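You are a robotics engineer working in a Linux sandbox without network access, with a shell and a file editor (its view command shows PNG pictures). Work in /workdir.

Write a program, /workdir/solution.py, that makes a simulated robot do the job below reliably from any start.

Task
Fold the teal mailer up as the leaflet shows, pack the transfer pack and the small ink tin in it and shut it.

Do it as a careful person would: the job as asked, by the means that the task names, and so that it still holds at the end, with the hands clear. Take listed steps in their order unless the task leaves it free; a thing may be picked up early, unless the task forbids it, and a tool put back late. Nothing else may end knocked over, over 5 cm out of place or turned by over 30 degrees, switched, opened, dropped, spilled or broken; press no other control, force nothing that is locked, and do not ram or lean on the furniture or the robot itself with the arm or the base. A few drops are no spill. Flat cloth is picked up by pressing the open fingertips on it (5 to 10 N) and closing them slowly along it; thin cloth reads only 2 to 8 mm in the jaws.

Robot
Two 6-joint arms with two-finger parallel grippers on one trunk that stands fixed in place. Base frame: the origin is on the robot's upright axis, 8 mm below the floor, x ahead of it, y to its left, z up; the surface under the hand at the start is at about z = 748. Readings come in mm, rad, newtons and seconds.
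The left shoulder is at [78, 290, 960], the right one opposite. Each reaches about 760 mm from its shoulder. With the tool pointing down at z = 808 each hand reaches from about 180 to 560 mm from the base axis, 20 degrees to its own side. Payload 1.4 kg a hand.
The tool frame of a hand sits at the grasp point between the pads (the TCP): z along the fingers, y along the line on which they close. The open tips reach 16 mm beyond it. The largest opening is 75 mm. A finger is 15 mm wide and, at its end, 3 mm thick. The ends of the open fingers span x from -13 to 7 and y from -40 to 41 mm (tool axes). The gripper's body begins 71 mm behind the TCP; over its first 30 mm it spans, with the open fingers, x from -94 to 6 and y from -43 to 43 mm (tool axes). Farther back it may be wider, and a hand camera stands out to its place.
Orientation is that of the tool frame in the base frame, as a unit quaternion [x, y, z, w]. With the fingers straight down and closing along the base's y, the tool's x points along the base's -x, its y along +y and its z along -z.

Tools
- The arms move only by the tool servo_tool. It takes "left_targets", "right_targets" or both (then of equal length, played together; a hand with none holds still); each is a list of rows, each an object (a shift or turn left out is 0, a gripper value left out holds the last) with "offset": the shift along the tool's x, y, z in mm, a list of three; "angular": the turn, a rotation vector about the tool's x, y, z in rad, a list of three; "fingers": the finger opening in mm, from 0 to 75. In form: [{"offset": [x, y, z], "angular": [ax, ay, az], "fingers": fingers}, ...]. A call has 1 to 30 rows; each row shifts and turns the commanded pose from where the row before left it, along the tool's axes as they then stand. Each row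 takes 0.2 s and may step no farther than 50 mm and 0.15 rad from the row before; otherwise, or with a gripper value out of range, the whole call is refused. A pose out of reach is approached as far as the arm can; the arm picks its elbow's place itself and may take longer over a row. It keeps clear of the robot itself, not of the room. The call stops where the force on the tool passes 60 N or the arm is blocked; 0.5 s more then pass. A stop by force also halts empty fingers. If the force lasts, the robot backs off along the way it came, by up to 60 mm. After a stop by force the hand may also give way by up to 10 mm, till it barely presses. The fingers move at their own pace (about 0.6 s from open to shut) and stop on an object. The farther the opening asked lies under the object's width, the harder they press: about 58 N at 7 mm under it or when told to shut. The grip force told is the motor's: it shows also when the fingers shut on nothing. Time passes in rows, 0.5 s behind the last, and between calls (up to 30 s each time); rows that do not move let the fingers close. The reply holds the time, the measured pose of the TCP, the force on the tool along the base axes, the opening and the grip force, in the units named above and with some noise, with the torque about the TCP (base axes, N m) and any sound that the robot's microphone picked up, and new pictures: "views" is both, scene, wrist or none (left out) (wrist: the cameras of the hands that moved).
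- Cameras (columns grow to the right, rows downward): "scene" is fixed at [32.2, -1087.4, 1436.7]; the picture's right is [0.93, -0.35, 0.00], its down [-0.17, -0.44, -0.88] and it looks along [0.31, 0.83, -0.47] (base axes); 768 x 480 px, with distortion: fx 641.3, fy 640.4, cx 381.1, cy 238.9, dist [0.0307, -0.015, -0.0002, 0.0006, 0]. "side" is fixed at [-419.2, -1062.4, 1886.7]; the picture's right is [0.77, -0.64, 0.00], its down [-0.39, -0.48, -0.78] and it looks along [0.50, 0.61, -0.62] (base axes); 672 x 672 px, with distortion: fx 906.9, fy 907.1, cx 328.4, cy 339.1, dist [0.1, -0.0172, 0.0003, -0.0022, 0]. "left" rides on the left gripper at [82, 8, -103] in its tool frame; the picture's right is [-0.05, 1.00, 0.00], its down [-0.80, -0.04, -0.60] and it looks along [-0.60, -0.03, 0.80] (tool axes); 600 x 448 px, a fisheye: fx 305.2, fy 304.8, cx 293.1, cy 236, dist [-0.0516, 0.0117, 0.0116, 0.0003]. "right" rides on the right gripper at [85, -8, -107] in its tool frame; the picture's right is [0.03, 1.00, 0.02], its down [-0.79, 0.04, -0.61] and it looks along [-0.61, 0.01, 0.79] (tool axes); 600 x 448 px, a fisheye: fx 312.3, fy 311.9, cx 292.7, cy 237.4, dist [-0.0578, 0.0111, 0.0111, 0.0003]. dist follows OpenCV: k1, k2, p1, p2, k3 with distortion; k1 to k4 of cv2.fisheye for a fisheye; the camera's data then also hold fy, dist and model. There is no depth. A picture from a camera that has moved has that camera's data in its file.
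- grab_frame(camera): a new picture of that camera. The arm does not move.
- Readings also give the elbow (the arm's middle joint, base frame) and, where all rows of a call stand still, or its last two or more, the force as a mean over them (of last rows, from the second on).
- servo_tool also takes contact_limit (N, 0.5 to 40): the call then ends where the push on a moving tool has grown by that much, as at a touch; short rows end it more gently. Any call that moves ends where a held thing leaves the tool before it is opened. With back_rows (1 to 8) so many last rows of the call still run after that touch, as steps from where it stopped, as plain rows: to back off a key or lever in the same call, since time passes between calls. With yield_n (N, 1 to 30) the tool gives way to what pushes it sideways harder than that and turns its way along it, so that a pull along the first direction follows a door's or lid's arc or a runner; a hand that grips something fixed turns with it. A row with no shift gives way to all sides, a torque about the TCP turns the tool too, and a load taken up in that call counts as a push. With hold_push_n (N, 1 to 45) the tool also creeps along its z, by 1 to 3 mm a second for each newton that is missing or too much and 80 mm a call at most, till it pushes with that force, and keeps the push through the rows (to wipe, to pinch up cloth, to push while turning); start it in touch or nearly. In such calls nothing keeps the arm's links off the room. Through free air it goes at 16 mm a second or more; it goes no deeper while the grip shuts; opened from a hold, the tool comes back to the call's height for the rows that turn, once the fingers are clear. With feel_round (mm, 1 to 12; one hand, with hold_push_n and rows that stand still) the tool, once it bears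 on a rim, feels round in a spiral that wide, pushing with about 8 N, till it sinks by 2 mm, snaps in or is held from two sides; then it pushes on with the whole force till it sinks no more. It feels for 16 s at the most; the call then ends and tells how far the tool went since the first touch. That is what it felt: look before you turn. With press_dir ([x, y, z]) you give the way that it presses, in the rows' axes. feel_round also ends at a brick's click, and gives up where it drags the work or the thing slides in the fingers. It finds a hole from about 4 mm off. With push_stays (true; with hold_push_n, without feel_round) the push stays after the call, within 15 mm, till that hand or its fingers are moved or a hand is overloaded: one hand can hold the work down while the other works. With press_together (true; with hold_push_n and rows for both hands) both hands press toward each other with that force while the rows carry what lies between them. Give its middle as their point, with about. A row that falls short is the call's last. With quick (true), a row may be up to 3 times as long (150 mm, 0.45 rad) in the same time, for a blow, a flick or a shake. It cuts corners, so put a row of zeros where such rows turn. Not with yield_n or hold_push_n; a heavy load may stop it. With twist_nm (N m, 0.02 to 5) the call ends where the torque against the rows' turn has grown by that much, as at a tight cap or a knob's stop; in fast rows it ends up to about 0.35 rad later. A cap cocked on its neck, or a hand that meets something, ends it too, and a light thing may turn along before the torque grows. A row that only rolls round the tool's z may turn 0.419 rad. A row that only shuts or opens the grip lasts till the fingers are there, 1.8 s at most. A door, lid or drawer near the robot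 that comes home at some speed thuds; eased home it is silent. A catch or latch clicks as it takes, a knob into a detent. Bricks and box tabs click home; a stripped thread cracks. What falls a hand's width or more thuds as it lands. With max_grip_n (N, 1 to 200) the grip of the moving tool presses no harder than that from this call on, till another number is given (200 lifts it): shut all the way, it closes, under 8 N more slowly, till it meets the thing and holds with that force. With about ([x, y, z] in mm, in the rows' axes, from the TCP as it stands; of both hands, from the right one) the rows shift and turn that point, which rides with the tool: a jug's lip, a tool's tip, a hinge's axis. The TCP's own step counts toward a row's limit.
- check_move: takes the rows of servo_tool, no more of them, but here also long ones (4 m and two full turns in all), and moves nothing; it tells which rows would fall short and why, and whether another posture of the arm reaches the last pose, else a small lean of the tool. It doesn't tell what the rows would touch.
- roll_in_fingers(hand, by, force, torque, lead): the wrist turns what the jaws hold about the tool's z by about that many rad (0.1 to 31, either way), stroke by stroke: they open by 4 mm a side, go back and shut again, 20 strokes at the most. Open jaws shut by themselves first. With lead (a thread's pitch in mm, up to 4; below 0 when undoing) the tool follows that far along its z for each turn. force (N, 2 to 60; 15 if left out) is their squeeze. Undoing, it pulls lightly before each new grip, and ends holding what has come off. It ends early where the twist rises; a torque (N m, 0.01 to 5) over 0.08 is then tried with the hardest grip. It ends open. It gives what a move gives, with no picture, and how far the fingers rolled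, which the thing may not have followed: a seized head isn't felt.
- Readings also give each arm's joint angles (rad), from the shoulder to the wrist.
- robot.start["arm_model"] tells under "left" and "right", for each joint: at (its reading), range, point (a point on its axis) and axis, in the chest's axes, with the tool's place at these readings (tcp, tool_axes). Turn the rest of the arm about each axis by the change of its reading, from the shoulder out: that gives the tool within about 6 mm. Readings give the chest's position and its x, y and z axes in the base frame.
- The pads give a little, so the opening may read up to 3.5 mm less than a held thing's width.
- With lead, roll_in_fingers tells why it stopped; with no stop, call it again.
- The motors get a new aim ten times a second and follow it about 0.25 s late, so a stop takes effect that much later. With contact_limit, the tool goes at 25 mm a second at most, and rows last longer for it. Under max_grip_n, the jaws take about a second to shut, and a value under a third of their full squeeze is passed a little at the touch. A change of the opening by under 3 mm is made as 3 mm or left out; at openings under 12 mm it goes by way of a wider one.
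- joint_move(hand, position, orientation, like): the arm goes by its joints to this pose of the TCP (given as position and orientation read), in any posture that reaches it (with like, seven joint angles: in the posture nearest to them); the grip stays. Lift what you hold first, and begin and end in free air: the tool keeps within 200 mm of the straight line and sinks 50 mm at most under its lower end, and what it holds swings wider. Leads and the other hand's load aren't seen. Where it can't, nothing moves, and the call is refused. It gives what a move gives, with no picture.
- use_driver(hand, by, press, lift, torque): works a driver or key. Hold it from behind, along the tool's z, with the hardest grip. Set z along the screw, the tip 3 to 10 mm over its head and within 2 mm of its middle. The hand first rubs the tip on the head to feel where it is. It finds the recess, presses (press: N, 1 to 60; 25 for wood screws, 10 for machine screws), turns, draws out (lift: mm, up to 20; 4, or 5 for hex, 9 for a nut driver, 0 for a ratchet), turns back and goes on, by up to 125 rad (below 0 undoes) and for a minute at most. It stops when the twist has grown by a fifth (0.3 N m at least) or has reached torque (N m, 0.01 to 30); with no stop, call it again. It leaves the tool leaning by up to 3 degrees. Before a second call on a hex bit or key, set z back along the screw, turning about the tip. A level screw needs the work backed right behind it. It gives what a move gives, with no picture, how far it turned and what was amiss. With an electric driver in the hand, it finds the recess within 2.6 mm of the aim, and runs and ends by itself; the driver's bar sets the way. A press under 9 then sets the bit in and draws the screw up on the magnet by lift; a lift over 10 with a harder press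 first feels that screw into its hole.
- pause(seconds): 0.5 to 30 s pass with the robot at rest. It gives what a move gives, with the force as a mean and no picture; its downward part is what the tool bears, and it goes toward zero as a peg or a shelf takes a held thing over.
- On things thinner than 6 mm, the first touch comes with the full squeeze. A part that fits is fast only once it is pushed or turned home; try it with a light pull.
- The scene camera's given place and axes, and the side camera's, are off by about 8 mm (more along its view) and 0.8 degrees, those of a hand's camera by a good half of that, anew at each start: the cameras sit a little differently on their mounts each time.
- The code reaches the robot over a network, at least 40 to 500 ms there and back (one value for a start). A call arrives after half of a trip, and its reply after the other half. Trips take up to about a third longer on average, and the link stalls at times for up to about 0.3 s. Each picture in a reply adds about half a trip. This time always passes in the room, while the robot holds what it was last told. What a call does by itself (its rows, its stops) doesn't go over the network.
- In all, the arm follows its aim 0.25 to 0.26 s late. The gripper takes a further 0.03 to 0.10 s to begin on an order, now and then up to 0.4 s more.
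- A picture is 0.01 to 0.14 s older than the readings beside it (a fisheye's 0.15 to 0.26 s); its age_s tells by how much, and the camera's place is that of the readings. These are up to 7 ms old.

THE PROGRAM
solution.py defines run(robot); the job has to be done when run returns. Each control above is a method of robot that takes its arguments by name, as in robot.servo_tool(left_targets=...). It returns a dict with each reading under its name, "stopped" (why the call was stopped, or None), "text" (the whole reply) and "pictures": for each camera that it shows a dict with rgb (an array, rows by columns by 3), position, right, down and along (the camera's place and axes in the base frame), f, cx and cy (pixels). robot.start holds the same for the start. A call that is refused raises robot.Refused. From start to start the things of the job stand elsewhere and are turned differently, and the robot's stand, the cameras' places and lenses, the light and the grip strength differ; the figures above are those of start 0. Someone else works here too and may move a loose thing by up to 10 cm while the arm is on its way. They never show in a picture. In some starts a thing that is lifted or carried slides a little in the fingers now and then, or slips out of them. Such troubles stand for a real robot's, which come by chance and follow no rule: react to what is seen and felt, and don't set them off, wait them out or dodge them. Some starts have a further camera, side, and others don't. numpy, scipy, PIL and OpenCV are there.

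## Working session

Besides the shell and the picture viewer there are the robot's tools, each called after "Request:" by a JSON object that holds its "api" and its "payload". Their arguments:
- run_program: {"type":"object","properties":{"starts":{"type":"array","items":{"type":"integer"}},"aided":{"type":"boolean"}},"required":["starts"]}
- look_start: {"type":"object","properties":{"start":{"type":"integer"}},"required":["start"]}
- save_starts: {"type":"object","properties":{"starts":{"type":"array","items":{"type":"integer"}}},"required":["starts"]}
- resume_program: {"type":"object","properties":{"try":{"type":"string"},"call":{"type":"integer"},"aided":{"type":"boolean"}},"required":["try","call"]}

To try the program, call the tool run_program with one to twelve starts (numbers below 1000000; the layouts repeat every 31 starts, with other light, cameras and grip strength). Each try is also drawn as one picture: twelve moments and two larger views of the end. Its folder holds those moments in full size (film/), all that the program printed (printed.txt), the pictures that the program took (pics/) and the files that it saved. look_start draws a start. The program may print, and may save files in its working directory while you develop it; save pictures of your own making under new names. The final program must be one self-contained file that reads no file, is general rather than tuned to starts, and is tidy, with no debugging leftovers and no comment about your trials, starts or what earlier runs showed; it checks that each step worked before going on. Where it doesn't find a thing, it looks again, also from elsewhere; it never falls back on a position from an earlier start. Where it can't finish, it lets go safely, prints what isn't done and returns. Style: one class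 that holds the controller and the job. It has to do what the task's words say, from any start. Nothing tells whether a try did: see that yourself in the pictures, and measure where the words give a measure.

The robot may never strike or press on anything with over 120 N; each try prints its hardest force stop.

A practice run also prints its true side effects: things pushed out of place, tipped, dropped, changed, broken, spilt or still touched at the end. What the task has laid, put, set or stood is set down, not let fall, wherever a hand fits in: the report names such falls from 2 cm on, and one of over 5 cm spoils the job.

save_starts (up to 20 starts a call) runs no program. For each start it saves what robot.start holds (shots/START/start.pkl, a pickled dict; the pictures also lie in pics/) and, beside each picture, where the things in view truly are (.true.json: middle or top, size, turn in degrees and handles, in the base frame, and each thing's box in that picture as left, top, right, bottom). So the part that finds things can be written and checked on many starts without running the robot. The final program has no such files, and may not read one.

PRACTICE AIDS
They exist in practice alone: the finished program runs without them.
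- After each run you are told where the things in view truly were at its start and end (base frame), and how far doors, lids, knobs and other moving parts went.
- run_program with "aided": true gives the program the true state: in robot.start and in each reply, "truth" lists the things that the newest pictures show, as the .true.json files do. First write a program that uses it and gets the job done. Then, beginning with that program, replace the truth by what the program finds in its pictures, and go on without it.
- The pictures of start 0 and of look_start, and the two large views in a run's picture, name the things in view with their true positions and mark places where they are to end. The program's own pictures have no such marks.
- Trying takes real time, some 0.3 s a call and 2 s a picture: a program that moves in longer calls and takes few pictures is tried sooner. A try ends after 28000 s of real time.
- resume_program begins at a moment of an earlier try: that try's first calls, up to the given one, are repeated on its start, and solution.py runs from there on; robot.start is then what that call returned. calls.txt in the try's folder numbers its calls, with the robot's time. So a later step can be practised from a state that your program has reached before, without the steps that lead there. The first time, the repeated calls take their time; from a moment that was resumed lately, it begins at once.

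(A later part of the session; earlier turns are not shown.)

Request:
{"api": "run_program", "payload": {"starts": [100,106,109,115,120], "aided": false}}

```text
start 100: the program ran to its end; ended at 902 s after 525 calls; force stops 0; side effects: none; picture: runs/152_start100/film.png
truly, at the start (base frame, mm): teal mailer middle [435.0, -64.0, 749.0], turned -138.0 degrees; transfer pack middle [432.0, 226.0, 757.0], turned -106.0 degrees; teal mailer inside top [437.0, -67.0, 751.0], turned -138.0 degrees; small ink tin middle [364.0, -489.0, 757.0], turned 81.0 degrees; teal mailer front wall middle [372.0, 4.0, 749.0], turned to 0.0 degrees (shut 90.0, open 0.0); teal mailer left front ear middle [467.0, 89.0, 749.0], turned to -0.0 degrees (shut 90.0, open 0.0); teal mailer right front ear middle [279.0, -82.0, 749.0], turned to -0.0 degrees (shut 90.0, open 0.0); teal mailer left outer wall middle [534.0, 27.0, 749.0], turned to 0.0 degrees (shut 90.0, open 0.0); teal mailer right outer wall middle [335.0, -155.0, 749.0], turned to 0.0 degrees (shut 90.0, open 0.0); teal mailer left wall top middle [560.0, 50.0, 749.0], turned to 0.0 degrees (shut 90.0, open 0.0); teal mailer right wall top middle [309.0, -179.0, 749.0], turned to 0.0 degrees (shut 90.0, open 0.0); teal mailer left inner wall middle [585.0, 73.0, 749.0], turned to 0.0 degrees (shut 90.0, open 0.0); teal mailer back wall middle [497.0, -133.0, 749.0], turned to -0.0 degrees (shut 90.0, open 0.0); teal mailer right inner wall middle [284.0, -202.0, 749.0], turned to 0.0 degrees (shut 90.0, open 0.0); teal mailer left back ear middle [590.0, -46.0, 749.0], turned to 0.0 degrees (shut 90.0, open 0.0); teal mailer right back ear middle [402.0, -218.0, 749.0], turned to 0.0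 degrees (shut 90.0, open 0.0)
truly, at the end (base frame, mm): teal mailer middle [419.0, 10.0, 749.0], turned -92.0 degrees; teal mailer inside top [423.0, 10.0, 751.0], turned -92.0 degrees; small ink tin middle [415.0, -45.0, 760.0], turned -157.0 degrees; teal mailer right wall top middle [415.0, -90.0, 813.0], turned to 89.6 degrees (shut 90.0, open 0.0); teal mailer left wall top middle [424.0, 110.0, 813.0], turned to 88.8 degrees (shut 90.0, open 0.0); teal mailer right front ear middle [381.0, -89.0, 780.0], turned to 89.5 degrees (shut 90.0, open 0.0); teal mailer right outer wall middle [415.0, -94.0, 781.0], turned to 89.6 degrees (shut 90.0, open 0.0); teal mailer left front ear middle [389.0, 111.0, 780.0], turned to 89.5 degrees (shut 90.0, open 0.0); teal mailer right lid wing middle [416.0, -83.0, 787.0], turned to 89.1 degrees (shut 90.0, open 0.0); teal mailer right inner wall middle [415.0, -87.0, 782.0], turned to 89.7 degrees (shut 90.0, open 0.0); teal mailer left outer wall middle [424.0, 113.0, 781.0], turned to 89.6 degrees (shut 90.0, open 0.0); teal mailer left lid wing middle [424.0, 100.0, 787.0], turned to 94.6 degrees (shut 90.0, open 0.0); teal mailer left inner wall middle [424.0, 106.0, 782.0], turned to 90.6 degrees (shut 90.0, open 0.0); teal mailer right back ear middle [449.0, -92.0, 779.0], turned to 89.6 degrees (shut 90.0, open 0.0); teal mailer left back ear middle [457.0, 108.0, 779.0], turned to 89.6 degrees (shut 90.0, open 0.0); teal mailer lid middle [420.0, 10.0, 810.0], turned to 91.2 degrees (shut 90.0, open 0.0)
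truly, parts that move: teal mailer front wall turns from 90 (shut) to 0 (open) degrees: 0 at the start, 0 to 161.8 on the way, 89.3 at the end; teal mailer left front ear turns from 90 (shut) to 0 (open) degrees: -0 at the start, -78.9 to 160.9 on the way, 89.5 at the end; teal mailer right front ear turns from 90 (shut) to 0 (open) degrees: -0 at the start, -78.9 to 161 on the way, 89.5 at the end; teal mailer left outer wall turns from 90 (shut) to 0 (open) degrees: 0 at the start, 0 to 90.4 on the way, 89.6 at the end; teal mailer right outer wall turns from 90 (shut) to 0 (open) degrees: 0 at the start, 0 to 90.4 on the way, 89.6 at the end; teal mailer left wall top turns from 90 (shut) to 0 (open) degrees: 0 at the start, 0 to 99.1 on the way, 88.8 at the end; teal mailer right wall top turns from 90 (shut) to 0 (open) degrees: 0 at the start, 0 to 96.7 on the way, 89.6 at the end; teal mailer left inner wall turns from 90 (shut) to 0 (open) degrees: 0 at the start, 0 to 113.1 on the way, 90.6 at the end
The mailer is folded, packed and shut.

start 106: the program ran to its end; ended at 870 s after 499 calls; force stops 0; side effects: none; picture: runs/152_start106/film.png
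truly, at the start (base frame, mm): teal mailer middle [373.0, -79.0, 739.0], turned -34.0 degrees; transfer pack middle [305.0, 381.0, 746.0], turned 100.0 degrees; teal mailer inside top [375.0, -75.0, 741.0], turned -34.0 degrees; small ink tin middle [504.0, -355.0, 747.0], turned 101.0 degrees; teal mailer left back ear middle [317.0, 68.0, 739.0], turned to 0.0 degrees (shut 90.0, open 0.0); teal mailer left wall top middle [231.0, 15.0, 739.0], turned to 0.0 degrees (shut 90.0, open 0.0); teal mailer left inner wall middle [202.0, 34.0, 739.0], turned to 0.0 degrees (shut 90.0, open 0.0); teal mailer left outer wall middle [260.0, -4.0, 739.0], turned to 0.0 degrees (shut 90.0, open 0.0); teal mailer left lid wing middle [379.0, 140.0, 739.0], turned to 0.0 degrees (shut 90.0, open 0.0); teal mailer left front ear middle [216.0, -85.0, 739.0], turned to -0.0 degrees (shut 90.0, open 0.0); teal mailer back wall middle [424.0, -1.0, 739.0], turned to -0.0 degrees (shut 90.0, open 0.0); teal mailer lid middle [475.0, 75.0, 739.0], turned to -0.0 degrees (shut 90.0, open 0.0); teal mailer front wall middle [321.0, -156.0, 739.0], turned to 0.0 degrees (shut 90.0, open 0.0); teal mailer tuck flap middle [523.0, 148.0, 739.0], turned to -0.0 degrees (shut 90.0, open 0.0); teal mailer right front ear middle [428.0, -226.0, 739.0], turned to -0.0 degrees (shut 90.0, open 0.0); teal mailer right back ear middle [529.0, -73.0, 739.0], turned to 0.0 degrees (shut 90.0, open 0.0)
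truly, at the end (base frame, mm): teal mailer middle [433.0, 11.0, 739.0], turned -89.0 degrees; transfer pack middle [430.0, 38.0, 749.0], turned 91.0 degrees; teal mailer inside top [437.0, 11.0, 741.0], turned -89.0 degrees; small ink tin middle [431.0, -41.0, 750.0], turned -161.0 degrees; teal mailer left wall top middle [431.0, 112.0, 802.0], turned to 93.7 degrees (shut 90.0, open 0.0); teal mailer left front ear middle [397.0, 111.0, 770.0], turned to 89.5 degrees (shut 90.0, open 0.0); teal mailer right wall top middle [434.0, -89.0, 802.0], turned to 90.2 degrees (shut 90.0, open 0.0); teal mailer left outer wall middle [431.0, 115.0, 771.0], turned to 89.6 degrees (shut 90.0, open 0.0); teal mailer left lid wing middle [431.0, 102.0, 777.0], turned to 93.6 degrees (shut 90.0, open 0.0); teal mailer left inner wall middle [431.0, 108.0, 771.0], turned to 85.7 degrees (shut 90.0, open 0.0); teal mailer right front ear middle [400.0, -89.0, 770.0], turned to 89.5 degrees (shut 90.0, open 0.0); teal mailer left back ear middle [465.0, 112.0, 769.0], turned to 89.6 degrees (shut 90.0, open 0.0); teal mailer right outer wall middle [434.0, -92.0, 771.0], turned to 89.6 degrees (shut 90.0, open 0.0); teal mailer right lid wing middle [434.0, -81.0, 777.0], turned to 89.1 degrees (shut 90.0, open 0.0); teal mailer right inner wall middle [434.0, -85.0, 771.0], turned to 89.1 degrees (shut 90.0, open 0.0); teal mailer right back ear middle [468.0, -88.0, 769.0], turned to 89.6 degrees (shut 90.0, open 0.0)
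truly, parts that move: teal mailer left back ear turns from 90 (shut) to 0 (open) degrees: 0 at the start, 0 to 172 on the way, 89.6 at the end; teal mailer left wall top turns from 90 (shut) to 0 (open) degrees: 0 at the start, 0 to 95.3 on the way, 93.7 at the end; teal mailer left inner wall turns from 90 (shut) to 0 (open) degrees: 0 at the start, 0 to 110.2 on the way, 85.7 at the end; teal mailer left outer wall turns from 90 (shut) to 0 (open) degrees: 0 at the start, 0 to 90.4 on the way, 89.6 at the end; teal mailer left lid wing turns from 90 (shut) to 0 (open) degrees: 0 at the start, 0 to 172 on the way, 93.6 at the end; teal mailer left front ear turns from 90 (shut) to 0 (open) degrees: -0 at the start, -78.9 to 161 on the way, 89.5 at the end; teal mailer back wall turns from 90 (shut) to 0 (open) degrees: -0 at the start, -0 to 91.2 on the way, 91.2 at the end; teal mailer lid turns from 90 (shut) to 0 (open) degrees: -0 at the start, -38.7 to 91 on the way, 91 at the end
The mailer is folded, packed and shut.

start 109: the program ran to its end; ended at 898 s after 520 calls; force stops 0; side effects: none; picture: runs/152_start109/film.png
truly, at the start (base frame, mm): teal mailer middle [393.0, -168.0, 740.0], turned -118.0 degrees; transfer pack middle [494.0, 206.0, 747.0], turned 141.0 degrees; teal mailer inside top [397.0, -170.0, 741.0], turned -118.0 degrees; small ink tin middle [388.0, -503.0, 747.0], turned -167.0 degrees; teal mailer right outer wall middle [330.0, -288.0, 740.0], turned to 0.0 degrees (shut 90.0, open 0.0); teal mailer right front ear middle [253.0, -238.0, 740.0], turned to -0.0 degrees (shut 90.0, open 0.0); teal mailer right wall top middle [314.0, -318.0, 740.0], turned to 0.0 degrees (shut 90.0, open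 0.0); teal mailer right inner wall middle [298.0, -349.0, 740.0], turned to 0.0 degrees (shut 90.0, open 0.0); teal mailer right back ear middle [415.0, -324.0, 740.0], turned to 0.0 degrees (shut 90.0, open 0.0); teal mailer front wall middle [311.0, -125.0, 740.0], turned to 0.0 degrees (shut 90.0, open 0.0); teal mailer back wall middle [476.0, -212.0, 740.0], turned to -0.0 degrees (shut 90.0, open 0.0); teal mailer right lid wing middle [503.0, -357.0, 740.0], turned to 0.0 degrees (shut 90.0, open 0.0); teal mailer lid middle [556.0, -255.0, 740.0], turned to -0.0 degrees (shut 90.0, open 0.0); teal mailer left front ear middle [372.0, -13.0, 740.0], turned to -0.0 degrees (shut 90.0, open 0.0); teal mailer left outer wall middle [457.0, -49.0, 740.0], turned to 0.0 degrees (shut 90.0, open 0.0); teal mailer left back ear middle [534.0, -99.0, 740.0], turned to 0.0 degrees (shut 90.0, open 0.0)
truly, at the end (base frame, mm): teal mailer middle [442.0, 5.0, 740.0], turned -93.0 degrees; transfer pack middle [442.0, 32.0, 750.0], turned 88.0 degrees; teal mailer inside top [446.0, 5.0, 741.0], turned -93.0 degrees; small ink tin middle [436.0, -46.0, 750.0], turned -45.0 degrees; teal mailer left wall top middle [446.0, 105.0, 803.0], turned to 91.3 degrees (shut 90.0, open 0.0); teal mailer right wall top middle [437.0, -95.0, 803.0], turned to 90.1 degrees (shut 90.0, open 0.0); teal mailer left front ear middle [412.0, 106.0, 771.0], turned to 89.5 degrees (shut 90.0, open 0.0); teal mailer right front ear middle [402.0, -94.0, 771.0], turned to 89.5 degrees (shut 90.0, open 0.0); teal mailer left outer wall middle [446.0, 108.0, 772.0], turned to 89.6 degrees (shut 90.0, open 0.0); teal mailer right outer wall middle [437.0, -99.0, 772.0], turned to 89.6 degrees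 (shut 90.0, open 0.0); teal mailer left lid wing middle [446.0, 95.0, 777.0], turned to 94.9 degrees (shut 90.0, open 0.0); teal mailer right lid wing middle [437.0, -87.0, 777.0], turned to 90.6 degrees (shut 90.0, open 0.0); teal mailer left inner wall middle [446.0, 101.0, 772.0], turned to 88.0 degrees (shut 90.0, open 0.0); teal mailer right inner wall middle [437.0, -91.0, 772.0], turned to 89.3 degrees (shut 90.0, open 0.0); teal mailer right back ear middle [470.0, -97.0, 770.0], turned to 89.6 degrees (shut 90.0, open 0.0); teal mailer left back ear middle [480.0, 103.0, 770.0], turned to 89.6 degrees (shut 90.0, open 0.0)
truly, parts that move: teal mailer right outer wall turns from 90 (shut) to 0 (open) degrees: 0 at the start, 0 to 90.4 on the way, 89.6 at the end; teal mailer right front ear turns from 90 (shut) to 0 (open) degrees: -0 at the start, -74.7 to 161.3 on the way, 89.5 at the end; teal mailer right wall top turns from 90 (shut) to 0 (open) degrees: 0 at the start, 0 to 90.1 on the way, 90.1 at the end; teal mailer right inner wall turns from 90 (shut) to 0 (open) degrees: 0 at the start, 0 to 119.3 on the way, 89.3 at the end; teal mailer right back ear turns from 90 (shut) to 0 (open) degrees: 0 at the start, 0 to 172 on the way, 89.6 at the end; teal mailer front wall turns from 90 (shut) to 0 (open) degrees: 0 at the start, 0 to 159.9 on the way, 89.2 at the end; teal mailer back wall turns from 90 (shut) to 0 (open) degrees: -0 at the start, -0 to 91.5 on the way, 91.2 at the end; teal mailer right lid wing turns from 90 (shut) to 0 (open) degrees: 0 at the start, 0 to 172 on the way, 90.6 at the end
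The mailer is folded, packed and shut.

start 115: the program ran to its end; ended at 863 s after 522 calls; force stops 0; side effects: none; picture: runs/152_start115/film.png
truly, at the start (base frame, mm): teal mailer middle [412.0, -23.0, 740.0], turned -178.0 degrees; transfer pack middle [419.0, 359.0, 748.0], turned -161.0 degrees; teal mailer inside top [412.0, -27.0, 742.0], turned -178.0 degrees; small ink tin middle [377.0, -481.0, 747.0], turned 55.0 degrees; teal mailer lid middle [418.0, -208.0, 740.0], turned to -0.0 degrees (shut 90.0, open 0.0); teal mailer right lid wing middle [302.0, -212.0, 740.0], turned to 0.0 degrees (shut 90.0, open 0.0); teal mailer tuck flap middle [420.0, -296.0, 740.0], turned to -0.0 degrees (shut 90.0, open 0.0); teal mailer back wall middle [415.0, -117.0, 740.0], turned to -0.0 degrees (shut 90.0, open 0.0); teal mailer right back ear middle [287.0, -119.0, 740.0], turned to 0.0 degrees (shut 90.0, open 0.0); teal mailer left lid wing middle [533.0, -205.0, 740.0], turned to 0.0 degrees (shut 90.0, open 0.0); teal mailer right front ear middle [282.0, 64.0, 740.0], turned to -0.0 degrees (shut 90.0, open 0.0); teal mailer left back ear middle [542.0, -111.0, 740.0], turned to 0.0 degrees (shut 90.0, open 0.0); teal mailer right wall top middle [242.0, -29.0, 740.0], turned to 0.0 degrees (shut 90.0, open 0.0); teal mailer right outer wall middle [277.0, -28.0, 740.0], turned to 0.0 degrees (shut 90.0, open 0.0); teal mailer right inner wall middle [208.0, -30.0, 740.0], turned to 0.0 degrees (shut 90.0, open 0.0); teal mailer front wall middle [409.0, 69.0, 740.0], turned to 0.0 degrees (shut 90.0, open 0.0)
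truly, at the end (base frame, mm): teal mailer middle [413.0, 0.0, 740.0], turned -92.0 degrees; transfer pack middle [412.0, 28.0, 751.0], turned 87.0 degrees; teal mailer inside top [417.0, 0.0, 742.0], turned -92.0 degrees; teal mailer right wall top middle [409.0, -100.0, 803.0], turned to 90.0 degrees (shut 90.0, open 0.0); teal mailer left wall top middle [417.0, 101.0, 803.0], turned to 90.4 degrees (shut 90.0, open 0.0); teal mailer left front ear middle [383.0, 102.0, 771.0], turned to 89.5 degrees (shut 90.0, open 0.0); teal mailer right front ear middle [374.0, -98.0, 771.0], turned to 89.5 degrees (shut 90.0, open 0.0); teal mailer right outer wall middle [409.0, -103.0, 772.0], turned to 89.6 degrees (shut 90.0, open 0.0); teal mailer right lid wing middle [409.0, -92.0, 777.0], turned to 89.1 degrees (shut 90.0, open 0.0); teal mailer left outer wall middle [417.0, 104.0, 772.0], turned to 89.6 degrees (shut 90.0, open 0.0); teal mailer right inner wall middle [409.0, -96.0, 772.0], turned to 89.3 degrees (shut 90.0, open 0.0); teal mailer left lid wing middle [417.0, 91.0, 777.0], turned to 93.1 degrees (shut 90.0, open 0.0); teal mailer left inner wall middle [417.0, 97.0, 772.0], turned to 89.0 degrees (shut 90.0, open 0.0); teal mailer right back ear middle [442.0, -101.0, 770.0], turned to 89.6 degrees (shut 90.0, open 0.0); teal mailer left back ear middle [451.0, 99.0, 770.0], turned to 89.6 degrees (shut 90.0, open 0.0); teal mailer lid middle [413.0, 0.0, 801.0], turned to 91.0 degrees (shut 90.0, open 0.0)
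truly, parts that move: teal mailer lid turns from 90 (shut) to 0 (open) degrees: -0 at the start, -42.9 to 91 on the way, 91 at the end; teal mailer right lid wing turns from 90 (shut) to 0 (open) degrees: 0 at the start, 0 to 172 on the way, 89.1 at the end; teal mailer tuck flap turns from 90 (shut) to 0 (open) degrees: -0 at the start, -1.8 to 118.3 on the way, 88.6 at the end; teal mailer back wall turns from 90 (shut) to 0 (open) degrees: -0 at the start, -0 to 91.2 on the way, 91.2 at the end; teal mailer right back ear turns from 90 (shut) to 0 (open) degrees: 0 at the start, 0 to 172 on the way, 89.6 at the end; teal mailer left lid wing turns from 90 (shut) to 0 (open) degrees: 0 at the start, 0 to 172 on the way, 93.1 at the end; teal mailer right front ear turns from 90 (shut) to 0 (open) degrees: -0 at the start, -72.4 to 161.2 on the way, 89.5 at the end; teal mailer left back ear turns from 90 (shut) to 0 (open) degrees: 0 at the start, 0 to 172 on the way, 89.6 at the end
The mailer is folded, packed and shut.

start 120: the program ran to its end; ended at 980 s after 519 calls; force stops 0; side effects: none; picture: runs/152_start120/film.png
truly, at the start (base frame, mm): teal mailer middle [345.0, -260.0, 743.0], turned -110.0 degrees; transfer pack middle [422.0, 150.0, 751.0], turned -93.0 degrees; teal mailer inside top [349.0, -261.0, 744.0], turned -110.0 degrees; small ink tin middle [199.0, -648.0, 750.0], turned -171.0 degrees; teal mailer right inner wall middle [275.0, -451.0, 743.0], turned to 0.0 degrees (shut 90.0, open 0.0); teal mailer right wall top middle [287.0, -419.0, 743.0], turned to 0.0 degrees (shut 90.0, open 0.0); teal mailer right front ear middle [215.0, -348.0, 743.0], turned to -0.0 degrees (shut 90.0, open 0.0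); teal mailer right outer wall middle [299.0, -386.0, 743.0], turned to 0.0 degrees (shut 90.0, open 0.0); teal mailer right back ear middle [388.0, -411.0, 743.0], turned to 0.0 degrees (shut 90.0, open 0.0); teal mailer front wall middle [258.0, -228.0, 743.0], turned to 0.0 degrees (shut 90.0, open 0.0); teal mailer right lid wing middle [480.0, -431.0, 743.0], turned to 0.0 degrees (shut 90.0, open 0.0)
truly, at the end (base frame, mm): teal mailer middle [435.0, 3.0, 743.0], turned -89.0 degrees; transfer pack middle [431.0, 31.0, 754.0], turned -89.0 degrees; teal mailer inside top [439.0, 3.0, 744.0], turned -89.0 degrees; small ink tin middle [434.0, -46.0, 753.0], turned -8.0 degrees; teal mailer left wall top middle [433.0, 104.0, 806.0], turned to 89.3 degrees (shut 90.0, open 0.0); teal mailer right wall top middle [437.0, -97.0, 806.0], turned to 90.7 degrees (shut 90.0, open 0.0); teal mailer left front ear middle [398.0, 103.0, 774.0], turned to 89.5 degrees (shut 90.0, open 0.0); teal mailer left outer wall middle [433.0, 107.0, 775.0], turned to 89.6 degrees (shut 90.0, open 0.0); teal mailer right outer wall middle [437.0, -100.0, 775.0], turned to 89.6 degrees (shut 90.0, open 0.0); teal mailer left lid wing middle [433.0, 93.0, 780.0], turned to 95.0 degrees (shut 90.0, open 0.0); teal mailer left inner wall middle [433.0, 100.0, 775.0], turned to 90.1 degrees (shut 90.0, open 0.0); teal mailer right lid wing middle [437.0, -88.0, 780.0], turned to 90.3 degrees (shut 90.0, open 0.0); teal mailer right inner wall middle [437.0, -93.0, 775.0], turned to 88.6 degrees (shut 90.0, open 0.0); teal mailer left back ear middle [466.0, 104.0, 773.0], turned to 89.6 degrees (shut 90.0, open 0.0); teal mailer right back ear middle [470.0, -96.0, 773.0], turned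 to 89.6 degrees (shut 90.0, open 0.0); teal mailer lid middle [435.0, 3.0, 804.0], turned to 91.1 degrees (shut 90.0, open 0.0)
truly, parts that move: teal mailer right inner wall turns from 90 (shut) to 0 (open) degrees: 0 at the start, 0 to 107.6 on the way, 88.6 at the end; teal mailer right wall top turns from 90 (shut) to 0 (open) degrees: 0 at the start, 0 to 96.9 on the way, 90.7 at the end; teal mailer right front ear turns from 90 (shut) to 0 (open) degrees: -0 at the start, -73.3 to 161.5 on the way, 89.5 at the end; teal mailer right outer wall turns from 90 (shut) to 0 (open) degrees: 0 at the start, 0 to 90.4 on the way, 89.6 at the end; teal mailer right back ear turns from 90 (shut) to 0 (open) degrees: 0 at the start, 0 to 172 on the way, 89.6 at the end; teal mailer front wall turns from 90 (shut) to 0 (open) degrees: 0 at the start, 0 to 159.7 on the way, 89.2 at the end; teal mailer right lid wing turns from 90 (shut) to 0 (open) degrees: 0 at the start, 0 to 172 on the way, 90.3 at the end; teal mailer left front ear turns from 90 (shut) to 0 (open) degrees: -0 at the start, -73.3 to 161.8 on the way, 89.5 at the end
The mailer is folded, packed and shut.
```

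```bash
cd /workdir; ls; cmp solution.py dev/core.py && echo same; wc -l solution.py; cat dev/mk.sh
```

```text
L
S
T
dev
pics
runs
shots
solution.py
src
start0
v
same
2021 solution.py
#!/bin/bash
cd /workdir; cat src/p*.py > dev/core.py
```

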